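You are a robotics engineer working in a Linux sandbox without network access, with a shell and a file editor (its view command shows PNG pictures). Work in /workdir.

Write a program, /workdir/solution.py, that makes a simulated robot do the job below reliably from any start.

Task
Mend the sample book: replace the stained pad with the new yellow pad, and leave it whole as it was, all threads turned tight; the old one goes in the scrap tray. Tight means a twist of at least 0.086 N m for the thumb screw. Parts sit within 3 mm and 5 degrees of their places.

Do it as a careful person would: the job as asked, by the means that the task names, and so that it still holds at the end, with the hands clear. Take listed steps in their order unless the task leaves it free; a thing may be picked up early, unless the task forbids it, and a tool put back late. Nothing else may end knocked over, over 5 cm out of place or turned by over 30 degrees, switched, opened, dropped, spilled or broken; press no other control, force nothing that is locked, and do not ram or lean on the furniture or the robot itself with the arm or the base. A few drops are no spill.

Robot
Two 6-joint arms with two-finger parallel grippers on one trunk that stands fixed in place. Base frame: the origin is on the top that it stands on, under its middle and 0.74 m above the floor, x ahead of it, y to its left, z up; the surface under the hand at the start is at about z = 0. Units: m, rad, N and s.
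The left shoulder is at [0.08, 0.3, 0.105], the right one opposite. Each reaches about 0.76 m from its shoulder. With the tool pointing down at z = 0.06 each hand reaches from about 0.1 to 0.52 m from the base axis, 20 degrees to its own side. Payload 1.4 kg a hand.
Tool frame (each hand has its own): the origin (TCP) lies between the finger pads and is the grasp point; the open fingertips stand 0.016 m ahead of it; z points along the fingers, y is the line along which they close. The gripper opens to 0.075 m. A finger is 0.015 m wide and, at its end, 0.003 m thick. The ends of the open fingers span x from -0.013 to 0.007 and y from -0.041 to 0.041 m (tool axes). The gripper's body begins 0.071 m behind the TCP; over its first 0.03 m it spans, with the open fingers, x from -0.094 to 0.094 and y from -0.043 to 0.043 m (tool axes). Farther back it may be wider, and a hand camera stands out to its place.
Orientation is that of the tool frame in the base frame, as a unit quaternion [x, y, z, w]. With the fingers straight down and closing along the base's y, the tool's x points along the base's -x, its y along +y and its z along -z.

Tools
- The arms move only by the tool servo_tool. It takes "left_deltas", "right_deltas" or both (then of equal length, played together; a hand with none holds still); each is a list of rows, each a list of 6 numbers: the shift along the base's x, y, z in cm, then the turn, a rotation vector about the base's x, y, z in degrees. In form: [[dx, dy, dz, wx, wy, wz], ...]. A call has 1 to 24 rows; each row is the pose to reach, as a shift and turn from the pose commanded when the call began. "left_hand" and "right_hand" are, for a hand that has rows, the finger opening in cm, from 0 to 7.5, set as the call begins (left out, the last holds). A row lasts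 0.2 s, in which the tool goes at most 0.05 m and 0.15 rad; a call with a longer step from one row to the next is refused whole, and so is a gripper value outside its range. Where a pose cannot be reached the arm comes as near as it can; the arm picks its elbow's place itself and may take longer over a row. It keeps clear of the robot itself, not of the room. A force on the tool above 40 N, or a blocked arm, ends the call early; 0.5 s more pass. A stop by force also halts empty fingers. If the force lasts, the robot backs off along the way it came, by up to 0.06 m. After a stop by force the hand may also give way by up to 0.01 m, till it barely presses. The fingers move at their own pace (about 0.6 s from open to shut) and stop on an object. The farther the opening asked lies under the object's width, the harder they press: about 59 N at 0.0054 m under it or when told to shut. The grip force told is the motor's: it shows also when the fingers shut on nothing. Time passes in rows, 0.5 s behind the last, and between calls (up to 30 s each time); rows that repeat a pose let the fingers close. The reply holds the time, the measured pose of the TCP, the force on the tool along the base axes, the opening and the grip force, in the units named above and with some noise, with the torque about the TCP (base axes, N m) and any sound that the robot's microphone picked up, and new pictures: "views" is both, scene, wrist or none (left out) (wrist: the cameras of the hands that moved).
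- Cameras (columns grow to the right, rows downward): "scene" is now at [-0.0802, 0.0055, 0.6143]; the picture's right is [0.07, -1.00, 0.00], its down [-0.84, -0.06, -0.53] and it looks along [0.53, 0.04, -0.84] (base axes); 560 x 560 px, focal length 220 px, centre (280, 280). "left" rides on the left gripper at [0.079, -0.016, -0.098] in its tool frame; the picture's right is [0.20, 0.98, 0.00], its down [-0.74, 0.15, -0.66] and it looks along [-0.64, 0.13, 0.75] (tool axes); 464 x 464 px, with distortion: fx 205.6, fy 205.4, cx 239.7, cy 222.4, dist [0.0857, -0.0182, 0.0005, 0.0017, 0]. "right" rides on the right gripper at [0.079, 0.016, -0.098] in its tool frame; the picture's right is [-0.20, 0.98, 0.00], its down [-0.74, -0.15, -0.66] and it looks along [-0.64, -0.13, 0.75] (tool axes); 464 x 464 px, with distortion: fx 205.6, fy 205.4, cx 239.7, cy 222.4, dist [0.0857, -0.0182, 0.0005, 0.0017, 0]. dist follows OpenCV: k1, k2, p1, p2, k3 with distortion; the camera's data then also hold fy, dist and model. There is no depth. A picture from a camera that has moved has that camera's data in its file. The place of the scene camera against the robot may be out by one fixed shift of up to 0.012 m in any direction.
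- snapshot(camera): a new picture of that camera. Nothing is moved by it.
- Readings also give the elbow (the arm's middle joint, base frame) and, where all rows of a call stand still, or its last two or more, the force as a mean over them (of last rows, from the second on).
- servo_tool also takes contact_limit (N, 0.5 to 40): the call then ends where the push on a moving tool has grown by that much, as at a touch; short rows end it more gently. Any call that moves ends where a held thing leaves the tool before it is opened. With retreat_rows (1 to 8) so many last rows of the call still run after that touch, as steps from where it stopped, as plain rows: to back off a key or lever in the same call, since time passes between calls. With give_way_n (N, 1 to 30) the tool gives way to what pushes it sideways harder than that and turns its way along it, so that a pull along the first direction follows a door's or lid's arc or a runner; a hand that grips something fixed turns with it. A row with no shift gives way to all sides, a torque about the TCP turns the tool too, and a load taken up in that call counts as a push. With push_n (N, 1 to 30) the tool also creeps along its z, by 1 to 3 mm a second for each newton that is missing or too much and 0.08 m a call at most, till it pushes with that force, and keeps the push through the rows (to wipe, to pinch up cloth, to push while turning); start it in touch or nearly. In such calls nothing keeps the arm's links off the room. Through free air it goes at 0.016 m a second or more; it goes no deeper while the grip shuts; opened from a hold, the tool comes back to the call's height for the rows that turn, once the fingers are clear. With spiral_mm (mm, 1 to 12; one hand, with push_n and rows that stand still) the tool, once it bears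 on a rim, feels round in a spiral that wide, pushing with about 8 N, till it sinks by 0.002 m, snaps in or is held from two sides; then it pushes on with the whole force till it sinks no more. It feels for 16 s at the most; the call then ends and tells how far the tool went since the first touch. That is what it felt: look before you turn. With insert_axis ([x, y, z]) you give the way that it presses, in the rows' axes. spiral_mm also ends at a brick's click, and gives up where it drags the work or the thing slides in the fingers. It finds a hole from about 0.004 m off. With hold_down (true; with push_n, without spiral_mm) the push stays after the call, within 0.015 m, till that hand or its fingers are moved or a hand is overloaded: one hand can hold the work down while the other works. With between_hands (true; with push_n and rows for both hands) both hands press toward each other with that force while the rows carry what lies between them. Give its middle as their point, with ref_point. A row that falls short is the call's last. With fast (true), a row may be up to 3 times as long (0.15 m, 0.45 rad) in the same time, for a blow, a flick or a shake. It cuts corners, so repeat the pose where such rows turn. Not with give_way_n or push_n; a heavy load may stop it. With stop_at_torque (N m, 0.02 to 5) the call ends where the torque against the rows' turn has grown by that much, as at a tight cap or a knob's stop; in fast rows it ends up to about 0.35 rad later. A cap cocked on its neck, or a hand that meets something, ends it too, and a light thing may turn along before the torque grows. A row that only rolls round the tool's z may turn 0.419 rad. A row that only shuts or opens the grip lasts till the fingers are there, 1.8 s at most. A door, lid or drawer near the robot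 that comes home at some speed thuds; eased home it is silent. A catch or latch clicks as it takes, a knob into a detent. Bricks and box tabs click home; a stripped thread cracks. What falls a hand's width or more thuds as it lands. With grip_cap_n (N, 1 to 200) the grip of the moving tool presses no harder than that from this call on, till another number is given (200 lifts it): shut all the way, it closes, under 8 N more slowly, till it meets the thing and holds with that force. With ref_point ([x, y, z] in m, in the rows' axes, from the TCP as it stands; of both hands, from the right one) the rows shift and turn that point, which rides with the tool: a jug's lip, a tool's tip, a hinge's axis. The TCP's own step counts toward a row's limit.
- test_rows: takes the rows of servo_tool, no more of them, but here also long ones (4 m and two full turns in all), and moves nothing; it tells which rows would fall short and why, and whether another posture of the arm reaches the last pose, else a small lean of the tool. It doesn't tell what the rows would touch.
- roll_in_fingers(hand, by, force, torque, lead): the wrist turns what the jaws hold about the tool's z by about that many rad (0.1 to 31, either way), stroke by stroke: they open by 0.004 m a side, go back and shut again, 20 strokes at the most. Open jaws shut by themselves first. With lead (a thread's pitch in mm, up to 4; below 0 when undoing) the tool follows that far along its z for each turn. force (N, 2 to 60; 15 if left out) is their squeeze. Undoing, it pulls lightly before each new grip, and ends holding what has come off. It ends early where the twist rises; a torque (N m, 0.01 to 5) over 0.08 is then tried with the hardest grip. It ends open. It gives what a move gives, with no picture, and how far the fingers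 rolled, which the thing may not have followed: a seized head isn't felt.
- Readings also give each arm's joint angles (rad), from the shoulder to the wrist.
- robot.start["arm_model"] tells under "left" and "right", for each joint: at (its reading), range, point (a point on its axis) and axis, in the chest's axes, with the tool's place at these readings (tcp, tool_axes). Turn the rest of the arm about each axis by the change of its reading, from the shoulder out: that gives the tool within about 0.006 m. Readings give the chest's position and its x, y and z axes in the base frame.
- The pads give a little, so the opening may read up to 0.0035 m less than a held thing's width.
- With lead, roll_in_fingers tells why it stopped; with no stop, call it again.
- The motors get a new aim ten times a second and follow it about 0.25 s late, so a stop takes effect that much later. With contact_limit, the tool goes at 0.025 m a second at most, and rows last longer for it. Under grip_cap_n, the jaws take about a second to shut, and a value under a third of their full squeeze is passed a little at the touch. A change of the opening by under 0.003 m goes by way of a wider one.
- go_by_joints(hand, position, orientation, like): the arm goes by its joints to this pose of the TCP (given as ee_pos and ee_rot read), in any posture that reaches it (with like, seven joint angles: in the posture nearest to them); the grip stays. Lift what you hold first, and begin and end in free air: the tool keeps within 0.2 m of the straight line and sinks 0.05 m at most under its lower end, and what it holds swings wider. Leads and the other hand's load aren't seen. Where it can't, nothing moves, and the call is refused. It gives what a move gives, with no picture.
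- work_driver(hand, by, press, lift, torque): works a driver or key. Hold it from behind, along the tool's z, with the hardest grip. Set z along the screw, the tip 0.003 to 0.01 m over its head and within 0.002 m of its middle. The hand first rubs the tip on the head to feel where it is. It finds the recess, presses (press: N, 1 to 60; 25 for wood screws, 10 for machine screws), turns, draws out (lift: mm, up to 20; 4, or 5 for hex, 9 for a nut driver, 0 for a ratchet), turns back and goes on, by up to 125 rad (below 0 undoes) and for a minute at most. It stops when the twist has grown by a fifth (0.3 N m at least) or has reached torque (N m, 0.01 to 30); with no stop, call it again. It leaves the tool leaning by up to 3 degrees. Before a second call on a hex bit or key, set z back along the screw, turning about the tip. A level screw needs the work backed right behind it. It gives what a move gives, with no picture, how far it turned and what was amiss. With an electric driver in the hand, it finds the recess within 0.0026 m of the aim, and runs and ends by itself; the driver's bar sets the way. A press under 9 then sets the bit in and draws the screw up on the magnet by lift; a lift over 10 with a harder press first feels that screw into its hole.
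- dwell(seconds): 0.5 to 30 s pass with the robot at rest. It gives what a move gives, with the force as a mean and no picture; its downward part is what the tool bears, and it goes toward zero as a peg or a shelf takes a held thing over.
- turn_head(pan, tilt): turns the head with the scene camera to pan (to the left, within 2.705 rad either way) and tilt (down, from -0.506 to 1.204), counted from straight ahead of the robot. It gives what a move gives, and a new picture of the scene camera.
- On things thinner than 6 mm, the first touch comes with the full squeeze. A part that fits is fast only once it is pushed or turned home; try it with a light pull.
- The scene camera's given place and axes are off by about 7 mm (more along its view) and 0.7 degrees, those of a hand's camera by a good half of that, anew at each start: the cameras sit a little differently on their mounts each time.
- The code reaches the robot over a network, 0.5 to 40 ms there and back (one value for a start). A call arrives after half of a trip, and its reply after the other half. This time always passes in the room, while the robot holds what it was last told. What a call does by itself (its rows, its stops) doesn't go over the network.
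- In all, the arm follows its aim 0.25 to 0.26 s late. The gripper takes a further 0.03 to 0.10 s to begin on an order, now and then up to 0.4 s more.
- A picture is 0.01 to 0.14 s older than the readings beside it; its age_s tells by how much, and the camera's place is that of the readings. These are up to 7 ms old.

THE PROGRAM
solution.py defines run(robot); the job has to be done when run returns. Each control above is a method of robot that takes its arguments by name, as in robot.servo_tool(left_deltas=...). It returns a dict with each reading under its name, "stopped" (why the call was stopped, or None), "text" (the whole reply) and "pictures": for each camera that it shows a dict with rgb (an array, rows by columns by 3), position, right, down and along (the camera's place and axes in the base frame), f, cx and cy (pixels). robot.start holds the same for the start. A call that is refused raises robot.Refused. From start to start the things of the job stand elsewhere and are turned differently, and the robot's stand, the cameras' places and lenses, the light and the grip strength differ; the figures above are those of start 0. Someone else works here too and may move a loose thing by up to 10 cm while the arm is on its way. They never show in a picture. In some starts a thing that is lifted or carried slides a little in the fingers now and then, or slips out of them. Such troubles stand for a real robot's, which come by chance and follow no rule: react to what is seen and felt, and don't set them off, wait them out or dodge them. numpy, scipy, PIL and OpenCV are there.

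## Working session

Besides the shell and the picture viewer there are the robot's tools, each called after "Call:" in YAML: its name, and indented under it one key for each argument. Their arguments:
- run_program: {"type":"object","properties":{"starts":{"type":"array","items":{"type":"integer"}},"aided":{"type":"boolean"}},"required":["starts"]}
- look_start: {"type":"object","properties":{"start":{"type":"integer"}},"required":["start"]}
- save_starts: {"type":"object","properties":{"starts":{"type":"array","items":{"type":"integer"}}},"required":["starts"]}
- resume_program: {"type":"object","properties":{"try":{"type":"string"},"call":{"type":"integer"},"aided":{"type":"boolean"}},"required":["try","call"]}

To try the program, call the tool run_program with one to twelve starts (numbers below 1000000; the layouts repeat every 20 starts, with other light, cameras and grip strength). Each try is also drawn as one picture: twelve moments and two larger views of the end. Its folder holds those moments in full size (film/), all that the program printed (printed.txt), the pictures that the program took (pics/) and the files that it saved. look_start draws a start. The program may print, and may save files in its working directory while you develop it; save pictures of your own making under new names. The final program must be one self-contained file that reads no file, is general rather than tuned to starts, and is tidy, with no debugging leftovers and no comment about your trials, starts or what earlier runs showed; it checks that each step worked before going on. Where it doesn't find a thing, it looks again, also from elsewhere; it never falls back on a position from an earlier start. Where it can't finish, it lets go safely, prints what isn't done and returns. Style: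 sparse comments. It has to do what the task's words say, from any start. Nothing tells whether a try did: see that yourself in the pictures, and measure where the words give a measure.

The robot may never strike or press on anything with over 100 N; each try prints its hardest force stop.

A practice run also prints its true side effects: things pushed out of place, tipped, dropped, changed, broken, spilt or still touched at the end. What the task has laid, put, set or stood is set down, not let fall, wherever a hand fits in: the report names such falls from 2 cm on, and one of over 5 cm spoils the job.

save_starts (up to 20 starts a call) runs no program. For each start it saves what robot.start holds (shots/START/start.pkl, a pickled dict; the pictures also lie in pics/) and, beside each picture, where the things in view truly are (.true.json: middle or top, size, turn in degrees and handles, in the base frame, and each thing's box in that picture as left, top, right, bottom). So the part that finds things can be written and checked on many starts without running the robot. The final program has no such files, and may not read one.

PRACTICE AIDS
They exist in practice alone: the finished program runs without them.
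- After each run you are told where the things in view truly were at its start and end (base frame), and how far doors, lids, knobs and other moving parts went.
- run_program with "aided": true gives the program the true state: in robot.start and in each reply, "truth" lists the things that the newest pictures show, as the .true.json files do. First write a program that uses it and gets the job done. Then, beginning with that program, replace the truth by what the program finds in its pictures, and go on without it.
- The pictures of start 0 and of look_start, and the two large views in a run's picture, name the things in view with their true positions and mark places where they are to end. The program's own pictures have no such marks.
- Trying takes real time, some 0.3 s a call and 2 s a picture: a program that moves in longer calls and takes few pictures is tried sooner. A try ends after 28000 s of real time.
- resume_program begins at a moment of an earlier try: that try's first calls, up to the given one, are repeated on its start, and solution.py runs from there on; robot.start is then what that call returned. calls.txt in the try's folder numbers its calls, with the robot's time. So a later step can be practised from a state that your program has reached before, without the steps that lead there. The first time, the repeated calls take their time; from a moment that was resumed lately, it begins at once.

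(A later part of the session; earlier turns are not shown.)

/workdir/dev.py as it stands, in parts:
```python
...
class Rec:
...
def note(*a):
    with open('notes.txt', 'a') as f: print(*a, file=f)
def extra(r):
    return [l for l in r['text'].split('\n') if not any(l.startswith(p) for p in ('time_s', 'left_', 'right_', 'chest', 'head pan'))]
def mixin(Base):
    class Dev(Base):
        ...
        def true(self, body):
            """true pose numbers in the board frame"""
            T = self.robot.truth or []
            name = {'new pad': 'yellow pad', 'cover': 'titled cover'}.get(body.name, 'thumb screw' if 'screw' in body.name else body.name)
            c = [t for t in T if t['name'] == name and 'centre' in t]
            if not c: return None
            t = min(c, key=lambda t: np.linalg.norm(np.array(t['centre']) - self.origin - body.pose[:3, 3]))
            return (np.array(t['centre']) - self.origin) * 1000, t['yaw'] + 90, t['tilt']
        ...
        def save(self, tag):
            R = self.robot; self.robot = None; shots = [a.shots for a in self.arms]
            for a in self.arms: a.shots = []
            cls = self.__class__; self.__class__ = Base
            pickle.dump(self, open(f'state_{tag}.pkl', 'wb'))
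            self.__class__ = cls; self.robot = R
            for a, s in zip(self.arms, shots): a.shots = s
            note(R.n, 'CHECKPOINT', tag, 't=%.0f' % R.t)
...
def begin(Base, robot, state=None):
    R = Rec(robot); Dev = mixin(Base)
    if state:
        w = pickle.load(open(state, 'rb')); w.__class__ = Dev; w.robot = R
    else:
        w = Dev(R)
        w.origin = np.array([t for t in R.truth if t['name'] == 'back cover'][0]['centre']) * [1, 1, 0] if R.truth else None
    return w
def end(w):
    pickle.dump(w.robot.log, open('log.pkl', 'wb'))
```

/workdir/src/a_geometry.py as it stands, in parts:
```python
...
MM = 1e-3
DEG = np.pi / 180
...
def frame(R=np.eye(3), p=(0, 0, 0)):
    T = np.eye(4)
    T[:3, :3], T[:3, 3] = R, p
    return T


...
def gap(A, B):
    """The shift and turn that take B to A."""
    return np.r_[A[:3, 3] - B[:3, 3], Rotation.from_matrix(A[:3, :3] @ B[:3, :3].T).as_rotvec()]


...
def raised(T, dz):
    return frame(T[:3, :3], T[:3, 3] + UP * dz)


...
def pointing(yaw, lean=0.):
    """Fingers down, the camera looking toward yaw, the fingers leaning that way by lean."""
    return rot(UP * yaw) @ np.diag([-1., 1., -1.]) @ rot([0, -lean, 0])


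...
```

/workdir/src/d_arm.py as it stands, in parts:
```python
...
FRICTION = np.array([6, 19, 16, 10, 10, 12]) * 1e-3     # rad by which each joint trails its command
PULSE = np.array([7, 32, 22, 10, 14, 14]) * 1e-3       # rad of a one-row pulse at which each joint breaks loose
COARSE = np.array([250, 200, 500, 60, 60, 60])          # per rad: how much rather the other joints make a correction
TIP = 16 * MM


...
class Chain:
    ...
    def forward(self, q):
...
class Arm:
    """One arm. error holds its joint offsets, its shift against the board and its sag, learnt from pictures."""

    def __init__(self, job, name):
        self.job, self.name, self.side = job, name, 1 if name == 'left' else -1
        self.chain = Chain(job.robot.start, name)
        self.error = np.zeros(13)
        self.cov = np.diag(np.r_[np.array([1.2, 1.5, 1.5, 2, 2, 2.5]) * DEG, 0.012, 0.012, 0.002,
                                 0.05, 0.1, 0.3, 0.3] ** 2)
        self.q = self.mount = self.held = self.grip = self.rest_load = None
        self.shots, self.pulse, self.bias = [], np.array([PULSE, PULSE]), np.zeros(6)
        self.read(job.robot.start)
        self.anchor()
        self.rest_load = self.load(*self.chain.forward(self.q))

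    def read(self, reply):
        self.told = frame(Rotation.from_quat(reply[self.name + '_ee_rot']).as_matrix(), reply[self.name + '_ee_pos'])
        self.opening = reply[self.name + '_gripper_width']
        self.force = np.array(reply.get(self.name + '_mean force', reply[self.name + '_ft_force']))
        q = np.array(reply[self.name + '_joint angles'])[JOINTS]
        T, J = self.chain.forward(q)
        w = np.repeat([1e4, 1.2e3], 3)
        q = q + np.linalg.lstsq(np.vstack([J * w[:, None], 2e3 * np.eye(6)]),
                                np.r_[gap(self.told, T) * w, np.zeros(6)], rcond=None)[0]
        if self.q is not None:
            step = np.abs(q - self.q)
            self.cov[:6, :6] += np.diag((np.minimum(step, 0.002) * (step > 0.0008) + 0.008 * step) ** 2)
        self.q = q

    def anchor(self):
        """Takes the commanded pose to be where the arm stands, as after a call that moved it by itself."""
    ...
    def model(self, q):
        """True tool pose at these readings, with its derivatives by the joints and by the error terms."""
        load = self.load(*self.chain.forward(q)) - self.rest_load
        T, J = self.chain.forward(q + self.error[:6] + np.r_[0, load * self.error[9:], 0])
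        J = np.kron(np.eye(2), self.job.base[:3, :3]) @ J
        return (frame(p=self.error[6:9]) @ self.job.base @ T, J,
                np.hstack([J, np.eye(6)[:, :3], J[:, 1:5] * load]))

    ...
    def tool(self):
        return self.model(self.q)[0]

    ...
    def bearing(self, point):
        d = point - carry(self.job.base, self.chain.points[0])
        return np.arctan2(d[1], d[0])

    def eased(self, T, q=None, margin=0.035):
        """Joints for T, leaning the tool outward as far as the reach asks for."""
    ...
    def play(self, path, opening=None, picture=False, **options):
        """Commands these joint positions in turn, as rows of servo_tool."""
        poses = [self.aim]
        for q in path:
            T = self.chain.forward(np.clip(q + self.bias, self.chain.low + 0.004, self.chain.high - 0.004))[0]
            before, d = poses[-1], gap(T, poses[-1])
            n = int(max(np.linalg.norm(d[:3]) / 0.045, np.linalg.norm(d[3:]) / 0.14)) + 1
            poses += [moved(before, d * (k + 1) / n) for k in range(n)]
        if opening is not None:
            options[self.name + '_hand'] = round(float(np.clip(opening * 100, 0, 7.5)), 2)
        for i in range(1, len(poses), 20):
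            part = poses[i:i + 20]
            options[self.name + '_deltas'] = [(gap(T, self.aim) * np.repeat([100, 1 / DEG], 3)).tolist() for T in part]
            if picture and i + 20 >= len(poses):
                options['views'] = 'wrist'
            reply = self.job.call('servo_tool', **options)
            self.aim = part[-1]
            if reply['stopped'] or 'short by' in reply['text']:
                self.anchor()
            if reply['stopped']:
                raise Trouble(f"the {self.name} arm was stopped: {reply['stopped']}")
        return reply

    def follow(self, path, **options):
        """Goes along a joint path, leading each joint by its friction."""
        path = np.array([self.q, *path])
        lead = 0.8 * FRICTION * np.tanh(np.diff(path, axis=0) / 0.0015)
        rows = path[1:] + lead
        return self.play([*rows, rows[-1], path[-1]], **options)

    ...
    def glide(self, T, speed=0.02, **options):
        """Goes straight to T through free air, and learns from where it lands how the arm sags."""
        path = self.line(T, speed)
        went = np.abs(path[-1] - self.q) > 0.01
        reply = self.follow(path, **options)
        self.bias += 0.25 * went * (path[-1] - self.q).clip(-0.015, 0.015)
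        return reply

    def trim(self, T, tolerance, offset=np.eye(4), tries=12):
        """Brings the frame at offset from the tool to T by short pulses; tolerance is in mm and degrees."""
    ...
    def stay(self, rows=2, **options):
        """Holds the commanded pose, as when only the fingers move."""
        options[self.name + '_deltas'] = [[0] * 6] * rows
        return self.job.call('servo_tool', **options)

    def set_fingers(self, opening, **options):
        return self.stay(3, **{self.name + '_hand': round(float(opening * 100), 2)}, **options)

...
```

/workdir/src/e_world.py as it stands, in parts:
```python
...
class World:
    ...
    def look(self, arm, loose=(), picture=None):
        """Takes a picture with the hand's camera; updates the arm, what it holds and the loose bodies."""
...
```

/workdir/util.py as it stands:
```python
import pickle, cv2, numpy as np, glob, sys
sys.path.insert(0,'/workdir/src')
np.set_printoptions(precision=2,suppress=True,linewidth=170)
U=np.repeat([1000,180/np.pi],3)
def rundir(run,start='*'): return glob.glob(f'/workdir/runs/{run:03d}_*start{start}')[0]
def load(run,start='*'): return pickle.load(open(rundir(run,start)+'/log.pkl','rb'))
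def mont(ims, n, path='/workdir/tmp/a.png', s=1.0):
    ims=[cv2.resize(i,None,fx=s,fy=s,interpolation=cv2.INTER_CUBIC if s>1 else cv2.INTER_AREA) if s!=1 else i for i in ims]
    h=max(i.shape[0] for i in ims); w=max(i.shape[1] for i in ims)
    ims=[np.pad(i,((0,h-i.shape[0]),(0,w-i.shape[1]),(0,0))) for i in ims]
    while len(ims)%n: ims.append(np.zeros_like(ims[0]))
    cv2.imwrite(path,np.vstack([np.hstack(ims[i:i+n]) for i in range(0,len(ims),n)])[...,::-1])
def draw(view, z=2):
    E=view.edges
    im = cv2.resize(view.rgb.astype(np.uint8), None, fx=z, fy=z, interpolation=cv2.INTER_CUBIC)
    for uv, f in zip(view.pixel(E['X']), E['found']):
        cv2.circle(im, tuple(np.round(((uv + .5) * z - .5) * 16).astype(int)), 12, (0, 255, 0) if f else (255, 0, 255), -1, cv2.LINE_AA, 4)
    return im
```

```bash
cd /workdir && cat runs/011_start1/notes.txt | cut -c1-190
```

```text
[(-120, np.float64(0.07)), (-100, np.float64(0.41)), (-80, np.float64(0.39)), (-60, np.float64(0.37)), (-40, np.float64(0.35)), (-20, np.float64(0.34)), (0, np.float64(0.33)), (20, np.float6
back [ 0.48  1.74 -2.91  0.5   0.27  0.81]
2 look l tool [17.52 58.45 64.95] jump [ 2.   1.7 -0.1 -0.1 -0.1  0.2] work bo:206/0.74 book:56/0.77 cover:103/0.83 left th:40/0.80
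2 left thumb screw est [14.91 54.98 49.47] [-0.  0. -0.] true (array([15., 55., 49.]), 0.0, 0)
trim True 4 [ 0.62  0.68 -0.33 -0.28  0.11  0.71]
grip 0.0203 18.0 [ 0.54  0.93 -0.38 -0.28  0.17  0.82] 59.4
turned 0.0203 [ 0.77  1.33 -1.92  0.44 -0.14 -0.86] [-0.08, -0.06, -0.04] ["left joints allow a turn about the tool's z of: [3.142, -1.047]"] 65.1
10 look l tool [14.28 54.33 66.74] jump [-1.5 -2.   0.7 -0.   0.1 -0.2] work bo:268/0.84 book:92/0.90 cover:175/0.65 left th:18/0.33
10 left thumb screw est [14.87 55.23 49.47] [-0.  0. -0.] true (array([15., 54., 50.]), 118.0, 0)
10 cover est [-0.69 -1.12 44.85] [0.1 0.1 0.1] true (array([ 0., -1., 45.]), 0.0, 0)
10 CHECKPOINT s0 t=65
back [ 1.28  2.08 -3.13  0.74  0.24  0.76]
14 look l tool [18.26 59.29 64.4 ] jump [ 2.   2.2 -0.4  0.1 -0.1 -0.1] work bo:203/0.64 book:56/0.79 cover:99/0.83 left th:42/0.83
14 left thumb screw est [14.9  54.88 49.46] [ 0.  0. -0.] true (array([15., 55., 50.]), 118.0, 0)
trim True 1 [ 0.38  0.11  0.04 -0.33  0.26  0.28]
grip 0.0202 18.5 [ 0.22  0.33 -0.14 -0.25  0.28  0.34] 75.6
turned 0.0202 [ 1.17  2.34 -1.47  0.6  -0.19 -0.75] [-0.13, -0.12, -0.09] ["left joints allow a turn about the tool's z of: [3.142, -1.047]"] 81.4
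19 look l tool [14.56 54.43 66.94] jump [-1.6 -2.9  0.4 -0.   0.1 -0.1] work bo:262/0.86 book:90/0.81 cover:177/0.67 left th:18/0.22
19 left thumb screw est [15.23 55.14 49.47] [ 0.  0. -0.] true (array([14., 54., 50.]), 236.0, 0)
19 cover est [-0.65 -0.98 44.79] [0.1 0.1 0.1] true (array([ 0., -1., 45.]), 0.0, 0)
19 CHECKPOINT s1 t=81
back [ 1.24  2.73 -3.27  0.67  0.27  0.78]
23 look l tool [18.5  60.22 64.27] jump [ 2.3  2.5 -0.4  0.1 -0.1  0.1] work bo:200/0.62 book:56/0.77 cover:113/0.73 left th:43/0.84
23 left thumb screw est [14.9  54.59 49.46] [ 0.  0. -0.] true (array([14., 55., 50.]), 236.0, 0)
trim True 2 [-0.04  0.13 -1.03 -0.46  0.42  0.45]
grip 0.0208 17.7 [ 0.77 -0.08 -0.99 -0.55  0.21  0.47] 92.6
turned 0.0202 [ 1.73  1.93 -2.41  0.54 -0.52 -0.97] [-0.08, -0.08, -0.1] ["left joints allow a turn about the tool's z of: [3.142, -1.047]"] 98.3
29 look l tool [15.16 54.43 66.36] jump [-1.6 -2.5  0.8 -0.   0.2  0.1] work bo:266/0.87 book:90/0.87 cover:157/0.73 left th:19/0.32
29 left thumb screw est [14.95 55.19 49.47] [ 0.  0. -0.] true (array([14., 54., 50.]), -5.0, 0)
29 cover est [-0.5  -1.18 44.77] [0.1 0.2 0.2] true (array([ 0., -1., 45.]), 0.0, 0)
29 CHECKPOINT s2 t=98
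back [ 1.29  2.23 -2.55  0.62  0.2   0.63]
33 look l tool [18.08 59.05 64.66] jump [ 1.8  1.8 -0.7  0.1 -0.1 -0.2] work bo:204/0.64 book:56/0.79 cover:116/0.72 left th:43/0.86
33 left thumb screw est [14.84 54.21 49.46] [ 0.  0. -0.] true (array([14., 54., 50.]), -5.0, 0)
trim True 5 [ 0.38  0.51 -0.72 -0.34  0.39  0.18]
grip 0.0203 16.4 [ 0.42  0.62 -0.81 -0.24  0.34  0.15] 112.2
turned 0.0203 [ 0.9   1.14 -2.35  0.68  0.   -0.95] [-0.16, 0.0, -0.08] ["left joints allow a turn about the tool's z of: [3.142, -1.047]"] 117.8
42 look l tool [15.24 54.54 66.94] jump [-0.7 -1.6  1.3 -0.2  0.3  0.2] work bo:261/0.90 book:90/0.90 cover:138/0.93 left th:19/0.58
42 left thumb screw est [13.07 53.53 49.44] [ 0. -0. -0.] true (array([14., 54., 50.]), 114.0, 0)
42 cover est [-0.18 -0.62 44.66] [0.1 0.1 0.2] true (array([ 0., -1., 45.]), 0.0, 0)
42 CHECKPOINT s3 t=118
back [ 2.    1.7  -2.73  0.35  0.17  0.78]
46 look l tool [18.4  57.75 64.3 ] jump [ 1.4  1.1 -0.9  0.1 -0.1 -0.3] work bo:210/0.60 book:56/0.73 cover:114/0.73 left th:44/0.84
46 left thumb screw est [15.35 54.17 49.42] [ 0.  0. -0.] true (array([14., 54., 50.]), 114.0, 0)
trim True 2 [ 0.3  -0.39 -0.2  -0.34  0.11  0.1 ]
grip 0.0206 17.1 [ 0.45 -0.17 -0.19 -0.33  0.11  0.12] 129.0
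turned 0.0206 [ 1.77  1.43 -1.48  0.43 -0.27 -0.71] [-0.09, -0.03, -0.1] ["left joints allow a turn about the tool's z of: [3.142, -1.047]"] 134.7
52 look l tool [15.74 54.59 67.59] jump [-1.  -1.8  1.2 -0.1  0.1  0.1] work bo:262/0.90 book:88/0.95 cover:138/0.92 left th:21/0.67
52 left thumb screw est [13.51 53.46 49.4 ] [ 0. -0. -0.] true (array([15., 54., 50.]), 233.0, 0)
52 cover est [ 0.08 -0.67 44.62] [0.1 0.1 0.1] true (array([ 0., -1., 45.]), 0.0, 0)
52 CHECKPOINT s4 t=135
back [ 1.39  1.29 -2.64  0.52  0.23  0.73]
56 look l tool [17.97 57.91 64.42] jump [ 1.6  1.6 -0.9  0.1 -0.1 -0.2] work bo:209/0.57 book:56/0.79 cover:122/0.79 left th:39/0.92
56 left thumb screw est [15.65 53.82 49.38] [ 0.  0. -0.] true (array([15., 54., 50.]), 233.0, 0)
trim True 2 [ 0.28  0.69 -0.37 -0.27  0.45  0.5 ]
grip 0.0207 17.5 [ 0.41  0.7  -0.37 -0.27  0.44  0.51] 146.0
turned 0.0207 [ 1.34  2.   -1.5   0.33 -0.44 -0.83] [0.02, 0.0, -0.06] ["left joints allow a turn about the tool's z of: [3.142, -1.047]"] 151.9
62 look l tool [14.73 54.31 67.43] jump [-1.6 -2.7  1.  -0.1  0.1  0.1] work bo:263/0.89 book:90/0.96 cover:136/0.91 left th:19/0.53
62 left thumb screw est [13.39 53.38 49.36] [ 0. -0. -0.] true (array([14., 54., 51.]), -9.0, 0)
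62 cover est [-0.01 -0.73 44.58] [0.1 0.1 0.2] true (array([ 0., -1., 45.]), 0.0, 0)
62 CHECKPOINT s5 t=152
back [ 0.35  1.76 -2.71  0.5   0.41  0.82]
66 look l tool [17.53 58.72 64.37] jump [ 2.2  2.  -0.8  0.2 -0.2 -0.1] work bo:205/0.58 book:55/0.84 cover:116/0.68 left th:38/0.87
66 left thumb screw est [15.44 53.45 49.35] [ 0.  0. -0.] true (array([14., 54., 51.]), -9.0, 0)
trim True 2 [ 0.31  0.64 -0.14 -0.29  0.2   0.59]
grip 0.0206 17.7 [ 0.55  0.52 -0.03 -0.26  0.11  0.56] 163.2
turned 0.0206 [ 1.03  1.31 -1.36  0.51 -0.26 -0.85] [-0.12, -0.11, -0.08] ["left joints allow a turn about the tool's z of: [3.142, -1.047]"] 168.9
72 look l tool [14.83 54.16 67.49] jump [-1.2 -2.2  1.  -0.2  0.1  0.2] work bo:259/0.90 book:90/0.93 cover:136/0.92 left th:19/0.58
72 left thumb screw est [13.54 53.23 49.34] [ 0. -0. -0.] true (array([14., 54., 51.]), 109.0, 0)
72 cover est [ 0.05 -0.84 44.54] [0.2 0.1 0.2] true (array([ 0., -1., 45.]), 0.0, 0)
72 CHECKPOINT s6 t=169
119.13530111312866 176.1
```

```bash
cd /workdir && python3 -c "
from util import *
mont([cv2.imread(f'runs/011_start1/fit/{n:04d}.jpg')[150:620,200:800,::-1] for n in (19,66,72)],3)
"
```

```text
(no output)
```

View /workdir/tmp/a.png

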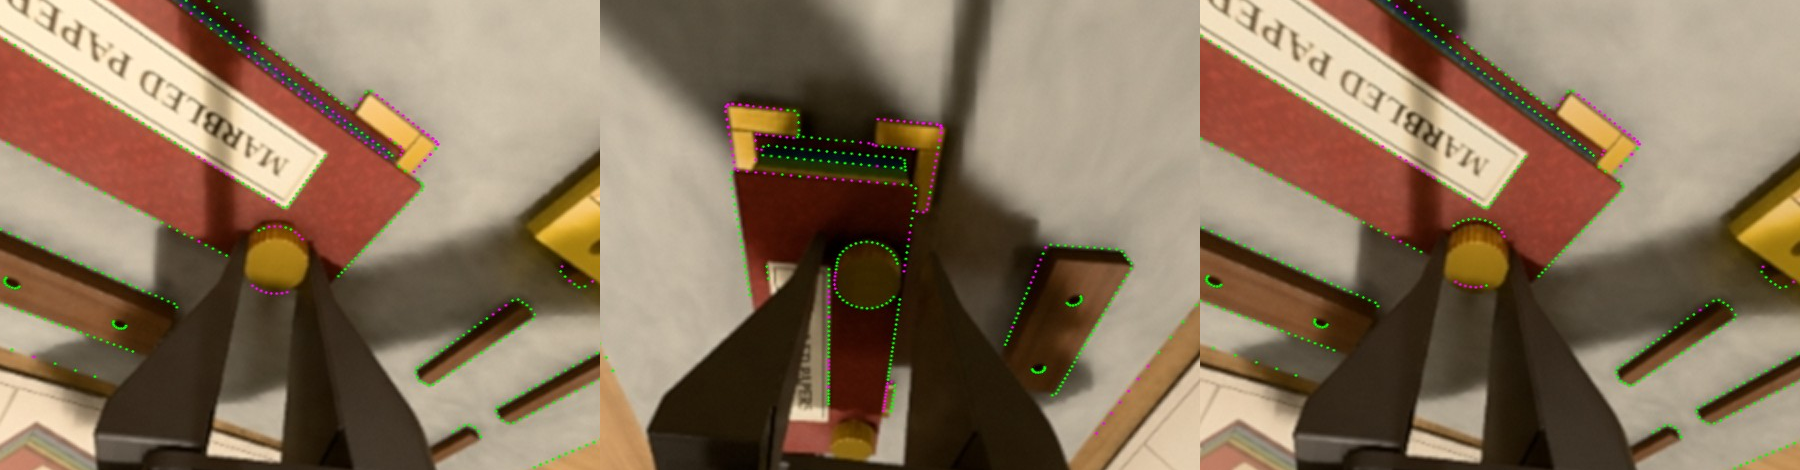

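```bash
cd /workdir && stat -c '%y %n' runs/005_*/log.pkl runs/005_*/solution.py; python3 - <<'EOF'
s=open('src/d_arm.py').read()
s=s.replace("""TIP = 16 * MM
""","""PLAY = 0.003                                            # rad of backlash to either side, at a guess
TIP = 17 * MM
""")
s=s.replace("error holds its joint offsets, its shift against the board and its sag, learnt from pictures.","error holds its joint offsets, shift against the board, sag and backlash, learnt from pictures.")
s=s.replace("""        self.error = np.zeros(13)
""","""        self.error, self.slack = np.r_[np.zeros(13), PLAY, np.zeros(5)], np.zeros(6)
""")
s=s.replace("0.05, 0.1, 0.3, 0.3] ** 2)","0.05, 0.1, 0.3, 0.3, np.full(6, 0.6 * PLAY)] ** 2)")
s=s.replace("""            step = np.abs(q - self.q)
            self.cov""","""            step = np.abs(q - self.q)
            for a, b in zip([self.q, *self.route], [*self.route, q]):
                self.slack = (self.slack + (b - a) / PLAY).clip(-1, 1)
            self.cov""")
s=s.replace("""        self.q = q

    def anchor""","""        self.q, self.route = q, []

    def anchor""")
s=s.replace("""        T, J = self.chain.forward(q + self.error[:6] + np.r_[0, load * self.error[9:], 0])
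""","""        sag = np.r_[0, load * self.error[9:13], 0]
        T, J = self.chain.forward(q + self.error[:6] + sag - self.slack * self.error[13:])
""")
s=s.replace("J[:, 1:5] * load]))","J[:, 1:5] * load, -J * self.slack]))")
s=s.replace("""        rows = path[1:] + lead
""","""        rows, self.route = path[1:] + lead, list(path[1:-2])
""")
open('src/d_arm.py','w').write(s)
EOF
cat > solution.py <<'EOF'
import sys; sys.path.insert(0, '/workdir')
from dev import *
from e_world import *
def run(robot):
    w = begin(World, robot, '/workdir/runs/011_start1/state_s6.pkl'); t0 = time.time()
    try:
        for a in w.arms:
            a.error = np.r_[a.error, PLAY, np.zeros(5)]; c = np.eye(19) * (0.6 * PLAY) ** 2; c[:13, :13] = a.cov; a.cov = c; a.slack = np.zeros(6); a.route = []; a.pulse = np.array([PULSE, PULSE])
        a = w.left; a.bias = np.array([0, -3, -4, 0, 0, 0]) * 1e-3
        s = w.screws[0]
        b = a.bearing(s.pose[:3, 3])
        y0, y1 = b - 90 * DEG, b + 90 * DEG
        xy = (0.0147, 0.054)
        def arc(ya, yb, z0, z1, step=0.13):
            path = [a.q]; n = int(abs(yb - ya) / step) + 2
            for t in np.arange(1, n + 1) / n:
                path.append(a.eased(frame(pointing(ya + t * (yb - ya)), (*xy, z0 + t * (z1 - z0))), path[-1], 0.02))
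            return path[1:]
        z = 0.069; ya = b + 60 * DEG
        for k in range(12):
            z += 0.00035
            a.set_fingers(0.036)
            a.follow(arc(ya, y0, z + .002, z + .001)); ya = y1
            T = frame(pointing(y0), (*xy, z))
            w.look(a, [s, w.cover]); t = w.true(s); note('  after opening', t)
            if t[2] > 8: break
            n = w.robot.n; ok = a.trim(T, (.7, .7, 1.5, 2, 2, 5)); note('trim', ok, w.robot.n - n)
            r = a.set_fingers(0, grip_cap_n=20)
            r = a.follow(arc(y0, y1, z - .001, z - .0005)); T1 = frame(pointing(y1), (*xy, z))
            note('turned', a.opening, gap(a.tool, T1) * U, w.robot.t)
            w.save(f's{k}')
            a.glide(raised(T1, 0.004), 0.002)
            w.look(a, [w.cover]); note('  lifted', (a.tool[2, 3] - z) * 1000, w.true(s), w.true(w.cover))
            if w.true(s)[0][2] > 53 and w.true(w.cover)[0][2] < 45.5: break
            a.glide(raised(T1, -0.001), 0.002)
        note(time.time() - t0, w.robot.t, a.error[13:] * 1000)
    finally:
        end(w)
EOF
```

```text
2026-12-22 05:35:50.061099486 +0000 runs/005_start0/log.pkl
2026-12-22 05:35:51.277099434 +0000 runs/005_start3/log.pkl
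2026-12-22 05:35:56.249099222 +0000 runs/005_start5/log.pkl
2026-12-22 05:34:11.437008911 +0000 runs/005_start0/solution.py
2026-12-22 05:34:10.089808799 +0000 runs/005_start3/solution.py
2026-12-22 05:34:10.714429494 +0000 runs/005_start5/solution.py
```

Call:
resume_program:
  try: "runs/011_start1"
  call: 98
  aided: true

```text
start 1: the program ran to its end; ended at 334 s after 94 calls; force stops 0; side effects: samples screw0 is still touched; picture: runs/012_start1/film.png
truly, at the start (base frame, m): blue pad middle [0.332, 0.023, 0.02], turned -90.0 degrees; green pad middle [0.332, 0.023, 0.029], turned -90.0 degrees; yellow pad middle [0.272, 0.248, 0.025], turned -90.0 degrees; titled cover middle [0.332, 0.023, 0.045], turned -90.0 degrees; thumb screw middle [0.347, 0.078, 0.049], turned -90.0 degrees; thumb screw middle [0.347, -0.032, 0.049], turned -90.0 degrees; stained pad middle [0.332, 0.023, 0.038], turned -90.0 degrees; scrap tray top [0.277, -0.202, 0.016], turned -90.0 degrees; scrap tray middle [0.277, -0.202, 0.023], turned -90.0 degrees; grey work board middle [0.357, 0.023, 0.012], turned -90.0 degrees; back cover middle [0.332, 0.023, 0.029], turned -90.0 degrees; leaflet middle [0.634, 0.02, 0.133], turned -87.0 degrees; blue paste cloth middle [0.282, -0.62, 0.027], its own corners [[0.344, -0.62, 0.015], [0.302, -0.696, 0.006], [0.351, -0.654, 0.006], [0.242, -0.529, 0.001]], 20% lying open; rag tray middle [0.387, -0.632, 0.007], turned -90.0 degrees; yellow duster middle [0.514, -0.643, 0.024], its own corners [[0.421, -0.615, 0.007], [0.455, -0.665, 0.006], [0.565, -0.721, 0.006], [0.52, -0.542, 0.016]], 25% lying open
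truly, at the end (base frame, m): blue pad middle [0.331, 0.022, 0.021], turned -90.0 degrees; green pad middle [0.331, 0.022, 0.03], turned -90.0 degrees; yellow pad middle [0.272, 0.248, 0.025], turned -90.0 degrees; titled cover middle [0.331, 0.022, 0.045], turned -90.0 degrees; thumb screw middle [0.346, 0.077, 0.054], turned -167.0 degrees; thumb screw middle [0.347, -0.033, 0.049], turned -90.0 degrees; stained pad middle [0.331, 0.022, 0.039], turned -90.0 degrees; scrap tray top [0.277, -0.202, 0.016], turned -90.0 degrees; back cover middle [0.331, 0.022, 0.029], turned -90.0 degrees; grey work board middle [0.357, 0.023, 0.012], turned -90.0 degrees; scrap tray middle [0.277, -0.202, 0.023], turned -90.0 degrees; leaflet middle [0.634, 0.02, 0.133], turned -87.0 degrees; blue paste cloth middle [0.282, -0.62, 0.027], its own corners [[0.344, -0.62, 0.015], [0.302, -0.696, 0.006], [0.351, -0.654, 0.006], [0.242, -0.529, 0.001]], 20% lying open; rag tray middle [0.387, -0.632, 0.007], turned -90.0 degrees; yellow duster middle [0.514, -0.643, 0.024], its own corners [[0.421, -0.615, 0.007], [0.455, -0.665, 0.006], [0.565, -0.721, 0.006], [0.52, -0.542, 0.016]], 25% lying open
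```

```bash
cd /workdir && sed -n '96,101p' runs/011_start1/calls.txt; head -3 runs/012_start1/calls.txt; cat runs/012_start1/notes.txt | cut -c1-150 | grep -v CHECKP
```

```text
96 167.8 s servo_tool
97 168.9 s servo_tool
98 168.9 s snapshot
99 170.4 s servo_tool
100 174.9 s servo_tool
101 176.1 s servo_tool
1 3.8 s servo_tool
2 3.9 s snapshot
3 7.3 s servo_tool
4 look l tool [16.24 57.2  70.29] jump [-0.  -0.   1.1 -0.5 -0.1  0.4] work bo:298/0.63 book:59/0.24 cover:62/0.97 left th:36/0.81
  after opening (array([14., 54., 51.]), 109.0, 0)
trim True 6
turned 0.0201 [ 0.71 -0.37 -0.47  0.51 -0.35 -1.31] 190.7
15 look l tool [15.29 55.06 68.1 ] jump [-0.4  0.3 -0.7  0.1  0.1 -0.2] work bo:213/0.92 book:0/0.00 cover:205/0.95
  lifted -1.246018322778375 (array([15., 54., 51.]), -73.0, 0) (array([ 0., -1., 45.]), 0.0, 0)
20 look l tool [17.78 57.66 70.  ] jump [ 0.2 -0.3 -0.4 -0.3  0.1  0.1] work bo:299/0.66 book:58/0.22 cover:58/1.00 left th:36/0.89
  after opening (array([15., 54., 51.]), -72.0, 0)
trim True 1
turned 0.0204 [ 0.1  -0.38 -1.07  0.44 -0.09 -1.07] 212.0
26 look l tool [14.67 55.08 68.31] jump [-0.5  0.5  0.4  0.2  0.  -0.1] work bo:211/0.91 book:0/0.00 cover:201/0.96
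  lifted -1.3890698056584911 (array([15., 54., 52.]), 106.0, 0) (array([ 0., -1., 45.]), 0.0, 0)
31 look l tool [16.22 57.94 68.77] jump [ 0.3 -0.5 -0.5 -0.2 -0.   0.1] work bo:296/0.66 book:58/0.33 cover:57/1.00 left th:36/0.78
  after opening (array([15., 54., 52.]), 107.0, 0)
trim True 8
turned 0.0202 [ 0.27  0.06 -1.05  0.51 -0.44 -0.71] 239.8
44 look l tool [14.74 55.44 69.91] jump [-0.  -0.  -0.3  0.1  0.  -0. ] work bo:212/0.94 book:0/0.00 cover:202/0.96
  lifted -0.13611339792225785 (array([14., 54., 53.]), -74.0, 0) (array([ 0., -1., 46.]), 0.0, 0)
49 look l tool [15.97 57.64 69.16] jump [ 0.2 -0.1 -0.8 -0.1 -0.   0.1] work bo:298/0.71 book:58/0.31 cover:63/0.98 left th:37/0.81
  after opening (array([14., 55., 52.]), -74.0, 0)
trim True 1
turned 0.0201 [-0.15 -0.82 -0.3   0.27 -0.15 -1.05] 261.5
55 look l tool [14.57 55.23 71.1 ] jump [-0.2  0.5  0.9  0.1  0.1 -0.1] work bo:212/0.94 book:0/0.00 cover:200/0.92
  lifted 0.7028970812825025 (array([14., 54., 52.]), 105.0, 0) (array([ 0., -1., 45.]), 0.0, 0)
60 look l tool [16.07 56.9  68.62] jump [-0.2 -0.6 -0.5 -0.1 -0.   0. ] work bo:297/0.70 book:57/0.23 cover:61/0.98 left th:37/0.78
  after opening (array([14., 54., 52.]), 105.0, 0)
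trim True 2
turned 0.0201 [-0.18 -0.68 -0.9   0.43 -0.24 -0.85] 283.9
67 look l tool [14.42 55.09 70.14] jump [-0.5  0.5  0.2  0.2  0.1 -0.1] work bo:212/0.92 book:0/0.00 cover:202/0.94
  lifted -0.608753335337997 (array([14., 54., 53.]), -75.0, 0) (array([ 0., -1., 45.]), 0.0, 0)
72 look l tool [14.25 56.36 68.85] jump [ 0.2 -0.4 -0.3 -0.2 -0.   0.1] work bo:297/0.67 book:59/0.31 cover:66/1.00 left th:36/0.72
  after opening (array([14., 54., 53.]), -75.0, 0)
trim True 1
turned 0.0206 [-0.21 -0.52 -1.25  0.43 -0.31 -0.91] 305.9
78 look l tool [14.85 55.57 70.2 ] jump [-0.1  0.7  0.4  0.1  0.1 -0. ] work bo:212/0.93 book:0/0.00 cover:200/0.94
  lifted -0.8977010966087634 (array([14., 54., 53.]), 104.0, 0) (array([ 0., -1., 45.]), 0.0, 0)
83 look l tool [15.26 57.18 70.57] jump [ 0.3 -0.5  0.  -0.2 -0.1  0.1] work bo:298/0.67 book:58/0.33 cover:62/1.00 left th:36/0.72
  after opening (array([14., 54., 53.]), 104.0, 0)
trim True 6
turned 0.0203 [ 0.27  0.03 -1.52  0.46 -0.08 -0.85] 332.0
94 look l tool [14.91 55.4  70.11] jump [-0.2  0.5  0.1  0.1  0.1 -0.1] work bo:212/0.95 book:0/0.00 cover:201/0.93
  lifted -1.3372038079880744 (array([14., 54., 54.]), -77.0, 0) (array([-1., -1., 45.]), 0.0, 0)
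104.78895616531372 334.2 [ 3.87 -0.76 -0.45 -2.31 -1.23  0.19]
```

```bash
cd /workdir && grep CHECKP runs/012_start1/notes.txt | tail -1; python3 - <<'EOF'
s=open('src/d_arm.py').read()
s=s.replace("""        poses = [self.aim]
        for q in path:""","""        poses, pace = [self.aim], 3 if options.get('fast') else 1
        for q in path:""")
s=s.replace("np.linalg.norm(d[3:]) / 0.14)) + 1","np.linalg.norm(d[3:]) / 0.14) / pace) + 1")
open('src/d_arm.py','w').write(s)
s=open('solution.py').read()
s=s.replace("011_start1/state_s6","012_start1/state_s6")
a=s.index("        for a in w.arms:"); b=s.index("        s = w.screws[0]")
s=s[:a]+"        a = w.left\n"+s[b:]
s=s.replace("z = 0.069; ya = b + 60 * DEG","z = 0.0715; ya = y1")
s=s.replace("arc(ya, y0, z + .002, z + .001))","arc(ya, y0, z + .002, z + .001, .3), fast=True)")
s=s.replace("arc(y0, y1, z - .001, z - .0005))","arc(y0, y1, z, z + .0005, .22), fast=True)")
s=s.replace("raised(T1, 0.004)","raised(T1, 0.007)")
s=s.replace("if w.true(s)[0][2] > 53 and w.true(w.cover)[0][2] < 45.5: break","if w.true(s)[0][2] - w.true(w.cover)[0][2] > 13.5: break")
s=s.replace("w.look(a, [w.cover]); note('  lifted',","w.look(a, [w.cover]); note('  lifted', a.force,")
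open('solution.py','w').write(s)
EOF
```

```text
92 CHECKPOINT s6 t=332
```

```bash
cd /workdir && grep -n -B3 -A3 " 332.0 s" runs/012_start1/calls.txt
```

```text
187-187 323.3 s servo_tool
188-188 325.2 s servo_tool
189-189 329.9 s servo_tool
190:190 332.0 s servo_tool
191-191 334.2 s servo_tool
192-192 334.2 s snapshot
```

```bash
cd /workdir && python3 - <<'EOF'
s=open('dev.py').read()
s=s.replace("R = self.robot; self.robot = None;","R = self.robot; self.ncalls = R.n; self.robot = None;")
s=s.replace("w.__class__ = Dev; w.robot = R\n","w.__class__ = Dev; w.robot = R; R.n = getattr(w, 'ncalls', 190)\n")
open('dev.py','w').write(s)
EOF
```

```text
(no output)
```

Call:
resume_program:
  try: "runs/012_start1"
  call: 190
  aided: true

```text
start 1: the program ran to its end; ended at 356 s after 14 calls; force stops 0; side effects: none; picture: runs/013_start1/film.png
truly, at the start (base frame, m): blue pad middle [0.332, 0.023, 0.02], turned -90.0 degrees; green pad middle [0.332, 0.023, 0.029], turned -90.0 degrees; yellow pad middle [0.272, 0.248, 0.025], turned -90.0 degrees; titled cover middle [0.332, 0.023, 0.045], turned -90.0 degrees; thumb screw middle [0.347, 0.078, 0.049], turned -90.0 degrees; thumb screw middle [0.347, -0.032, 0.049], turned -90.0 degrees; stained pad middle [0.332, 0.023, 0.038], turned -90.0 degrees; scrap tray top [0.277, -0.202, 0.016], turned -90.0 degrees; scrap tray middle [0.277, -0.202, 0.023], turned -90.0 degrees; grey work board middle [0.357, 0.023, 0.012], turned -90.0 degrees; back cover middle [0.332, 0.023, 0.029], turned -90.0 degrees; leaflet middle [0.634, 0.02, 0.133], turned -87.0 degrees; blue paste cloth middle [0.282, -0.62, 0.027], its own corners [[0.344, -0.62, 0.015], [0.302, -0.696, 0.006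], [0.351, -0.654, 0.006], [0.242, -0.529, 0.001]], 20% lying open; rag tray middle [0.387, -0.632, 0.007], turned -90.0 degrees; yellow duster middle [0.514, -0.643, 0.024], its own corners [[0.421, -0.615, 0.007], [0.455, -0.665, 0.006], [0.565, -0.721, 0.006], [0.52, -0.542, 0.016]], 25% lying open
truly, at the end (base frame, m): blue pad middle [0.331, 0.023, 0.02], turned -90.0 degrees; green pad middle [0.331, 0.023, 0.029], turned -90.0 degrees; yellow pad middle [0.272, 0.248, 0.025], turned -90.0 degrees; titled cover middle [0.331, 0.023, 0.045], turned -90.0 degrees; thumb screw middle [0.347, 0.073, 0.053], turned -65.0 degrees; thumb screw middle [0.347, -0.032, 0.049], turned -90.0 degrees; stained pad middle [0.331, 0.023, 0.038], turned -90.0 degrees; scrap tray top [0.277, -0.202, 0.016], turned -90.0 degrees; back cover middle [0.331, 0.023, 0.029], turned -90.0 degrees; grey work board middle [0.357, 0.023, 0.012], turned -90.0 degrees; scrap tray middle [0.277, -0.202, 0.023], turned -90.0 degrees; leaflet middle [0.634, 0.02, 0.133], turned -87.0 degrees; blue paste cloth middle [0.282, -0.62, 0.027], its own corners [[0.344, -0.62, 0.015], [0.302, -0.696, 0.006], [0.351, -0.654, 0.006], [0.242, -0.529, 0.001]], 20% lying open; rag tray middle [0.387, -0.632, 0.007], turned -90.0 degrees; yellow duster middle [0.514, -0.643, 0.024], its own corners [[0.421, -0.615, 0.007], [0.455, -0.665, 0.006], [0.565, -0.721, 0.006], [0.52, -0.542, 0.016]], 25% lying open
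```

```bash
cd /workdir && cat runs/013_start1/notes.txt | cut -c1-150 | grep -v " look"
```

```text
  after opening (array([14., 54., 53.]), -77.0, 0)
trim True 3
turned 0.0205 [-0.21 -1.29  0.36  0.1  -0.14 -0.62] 346.0
198 CHECKPOINT s0 t=346
  lifted [-2.2  1.2 -2.6] 4.312817407290003 (array([12., 55., 57.]), 102.0, 1) (array([-1.,  0., 45.]), 0.0, 0)
  after opening (array([15., 50., 53.]), 25.0, 35)
33.24785399436951 355.7 [ 3.77 -0.32 -1.24 -3.48 -1.05  0.2 ]
```

```bash
cd /workdir && cat > solution.py <<'EOF'
import sys; sys.path.insert(0, '/workdir')
from dev import *
from e_world import *
def run(robot):
    w = begin(World, robot, '/workdir/runs/008_start1/state_grip.pkl'); t0 = time.time(); w.robot.n = 26
    try:
        for a in w.arms:
            a.error = np.r_[a.error, PLAY, np.zeros(5)]; c = np.eye(19) * (0.6 * PLAY) ** 2; c[:13, :13] = a.cov; a.cov = c; a.slack = np.zeros(6); a.route = []; a.pulse = np.array([PULSE, PULSE])
        a = w.left; a.bias = np.array([0, -3, -4, 0, 0, 0]) * 1e-3
        s = w.screws[0]
        b = a.bearing(s.pose[:3, 3])
        y0, y1 = b + 30 * DEG, b - 30 * DEG
        xy = (0.015, 0.055); z = 0.068; ya = b
        def arc(ya, yb, z0, z1, step=0.13):
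            path = [a.q]; n = int(abs(yb - ya) / step) + 2
            for t in np.arange(1, n + 1) / n:
                path.append(a.eased(frame(pointing(ya + t * (yb - ya)), (*xy, z0 + t * (z1 - z0))), path[-1], 0.02))
            return path[1:]
        for cap in (0, 4, 6, 9, 13, 20, 30, 200):
            a.set_fingers(0.036)
            a.follow(arc(ya, y0, z + .002, z + .001)); ya = y1
            T = frame(pointing(y0), (*xy, z))
            w.look(a, [w.cover]); note('  after opening', w.true(s), w.true(w.cover)[1])
            a.trim(T, (.7, .7, 1.5, 2, 2, 5))
            if cap: r = a.set_fingers(0, grip_cap_n=cap); r = a.stay(3); note('cap', cap, r['left_gripper_force'], a.opening)
            tq = []; ys = np.linspace(y0, y1, 5)
            for u, v in zip(ys, ys[1:]):
                p = arc(u, v, z - .001, z - .001, .06); lead = 0.8 * FRICTION * np.sign(p[-1] - p[0])
                r = a.play([q + lead for q in p] + [p[-1] + lead] * 2)
                tq.append((r['left_ft_torque'][2], round((p[-1] - a.q)[5] * 1000), extra(r)[1:]))
            note(tq)
            w.look(a, [w.cover]); note('  turned', w.true(s), w.true(w.cover)[1])
        note(time.time() - t0, w.robot.t, r['text'])
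    finally:
        end(w)
EOF
```

```text
(no output)
```

Call:
resume_program:
  try: "runs/008_start1"
  call: 26
  aided: true

```text
start 1: the program ran to its end; ended at 201 s after 105 calls; force stops 0; side effects: samples screw0 is still touched; picture: runs/014_start1/film.png
truly, at the start (base frame, m): blue pad middle [0.332, 0.023, 0.02], turned -90.0 degrees; green pad middle [0.332, 0.023, 0.029], turned -90.0 degrees; yellow pad middle [0.272, 0.248, 0.025], turned -90.0 degrees; titled cover middle [0.332, 0.023, 0.045], turned -90.0 degrees; thumb screw middle [0.347, 0.078, 0.049], turned -90.0 degrees; thumb screw middle [0.347, -0.032, 0.049], turned -90.0 degrees; stained pad middle [0.332, 0.023, 0.038], turned -90.0 degrees; scrap tray top [0.277, -0.202, 0.016], turned -90.0 degrees; scrap tray middle [0.277, -0.202, 0.023], turned -90.0 degrees; grey work board middle [0.357, 0.023, 0.012], turned -90.0 degrees; back cover middle [0.332, 0.023, 0.029], turned -90.0 degrees; leaflet middle [0.634, 0.02, 0.133], turned -87.0 degrees; blue paste cloth middle [0.282, -0.62, 0.027], its own corners [[0.344, -0.62, 0.015], [0.302, -0.696, 0.006], [0.351, -0.654, 0.006], [0.242, -0.529, 0.001]], 20% lying open; rag tray middle [0.387, -0.632, 0.007], turned -90.0 degrees; yellow duster middle [0.514, -0.643, 0.024], its own corners [[0.421, -0.615, 0.007], [0.455, -0.665, 0.006], [0.565, -0.721, 0.006], [0.52, -0.542, 0.016]], 25% lying open
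truly, at the end (base frame, m): blue pad middle [0.332, 0.023, 0.02], turned -91.0 degrees; green pad middle [0.332, 0.023, 0.029], turned -91.0 degrees; yellow pad middle [0.272, 0.248, 0.025], turned -90.0 degrees; titled cover middle [0.332, 0.023, 0.045], turned -91.0 degrees; thumb screw middle [0.348, 0.078, 0.049], turned 175.0 degrees; thumb screw middle [0.347, -0.032, 0.049], turned -91.0 degrees; stained pad middle [0.332, 0.023, 0.038], turned -91.0 degrees; scrap tray top [0.277, -0.202, 0.016], turned -90.0 degrees; back cover middle [0.332, 0.023, 0.029], turned -91.0 degrees; grey work board middle [0.357, 0.023, 0.012], turned -90.0 degrees; scrap tray middle [0.277, -0.202, 0.023], turned -90.0 degrees; leaflet middle [0.634, 0.02, 0.133], turned -87.0 degrees; blue paste cloth middle [0.282, -0.62, 0.027], its own corners [[0.344, -0.62, 0.015], [0.302, -0.696, 0.006], [0.351, -0.654, 0.006], [0.242, -0.529, 0.001]], 20% lying open; rag tray middle [0.387, -0.632, 0.007], turned -90.0 degrees; yellow duster middle [0.514, -0.643, 0.024], its own corners [[0.421, -0.615, 0.007], [0.455, -0.665, 0.006], [0.565, -0.721, 0.006], [0.52, -0.542, 0.016]], 25% lying open
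```

```bash
cd /workdir && cat runs/014_start1/notes.txt | cut -c1-250 | grep -v " look"
```

```text
  after opening (array([15., 55., 49.]), 0.0, 0) 0.0
[(0.09, -4, []), (0.06, -1, []), (0.09, -5, []), (0.07, 0, [])]
  turned (array([15., 55., 49.]), 0.0, 0) 0.0
  after opening (array([15., 55., 49.]), 0.0, 0) 0.0
cap 4 6.6 0.0207
[(0.16, -13, []), (0.06, -6, []), (0.1, -8, []), (0.13, -8, [])]
  turned (array([15., 55., 49.]), -10.0, 0) 0.0
  after opening (array([15., 55., 49.]), -10.0, 0) 0.0
cap 6 5.7 0.0208
[(0.12, -11, []), (0.1, -5, []), (0.13, -8, []), (0.07, -8, [])]
  turned (array([16., 55., 49.]), -11.0, 0) 0.0
  after opening (array([16., 55., 49.]), -11.0, 0) 0.0
cap 9 12.3 0.0204
[(0.12, -17, []), (0.17, -18, []), (0.13, -12, []), (0.15, -15, [])]
  turned (array([15., 55., 49.]), -21.0, 0) 0.0
  after opening (array([15., 55., 49.]), -21.0, 0) 0.0
cap 13 9.4 0.0208
[(0.14, -18, []), (0.15, -13, []), (0.12, -9, []), (0.13, -13, [])]
  turned (array([15., 55., 49.]), -23.0, 0) 0.0
  after opening (array([15., 55., 49.]), -23.0, 0) 0.0
cap 20 18.5 0.0201
[(0.2, -29, []), (0.2, -18, []), (0.22, -26, []), (0.2, -14, [])]
  turned (array([16., 55., 49.]), -37.0, 0) -1.0
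  after opening (array([15., 55., 49.]), -37.0, 0) -1.0
cap 30 25.8 0.0202
[(0.32, -32, []), (0.25, -19, []), (0.44, -41, []), (0.34, -34, [])]
  turned (array([16., 55., 49.]), -60.0, 0) -1.0
  after opening (array([15., 55., 49.]), -60.0, 0) -1.0
cap 200 52.0 0.0202
[(0.55, -60, []), (0.64, -67, []), (0.54, -58, []), (0.64, -64, [])]
  turned (array([16., 55., 49.]), 265.0, 0) -1.0
169.56032371520996 201.1 time_s: 201.1
left_ee_pos: [0.3464, 0.071, 0.0709]
left_ee_rot: [0.539, 0.842, -0.006, 0.023]
left_ft_force: [4.5, -3.8, 1.7]
left_mean force: [5.13, -3.46, 2.38]
left_ft_torque: [0.01, -0.14, 0.64]
left_gripper_width: 0.02
left_gripper_force: 51.7
left_joint angles: [0.721, 0.489, 0.0, 1.422, 1.183, 1.566, -0.417]
left_elbow: [0.1664, 0.2051, 0.338]
right_ee_pos: [0.3985, -0.2943, 0.1242]
right_ee_rot: [0.003, 1.0, 0.006, -0.004]
right_ft_force: [-0.2, 0.6, 0.8]
right_mean force: [-0.2, -0.19, -0.02]
right_ft_torque: [-0.01, -0.02, -0.04]
right_gripper_width: 0.075
right_gripper_force: 0.1
right_joint angles: [0.009, 0.443, 0.0, 1.286, 1.421, 1.559, 0.016]
right_elbow: [0.1936, -0.2993, 0.3442]
left joints allow a turn about the tool's z of: [1.571, -2.618]
chest position: [-0.0001, -0.0, 0.1051]
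chest axes: [[1.0, 0.0, 0.0], [0.0, 1.0, 0.0], [0.0, 0.0, 1.0]]
head pan, tilt: [0.096, 0.977]
```

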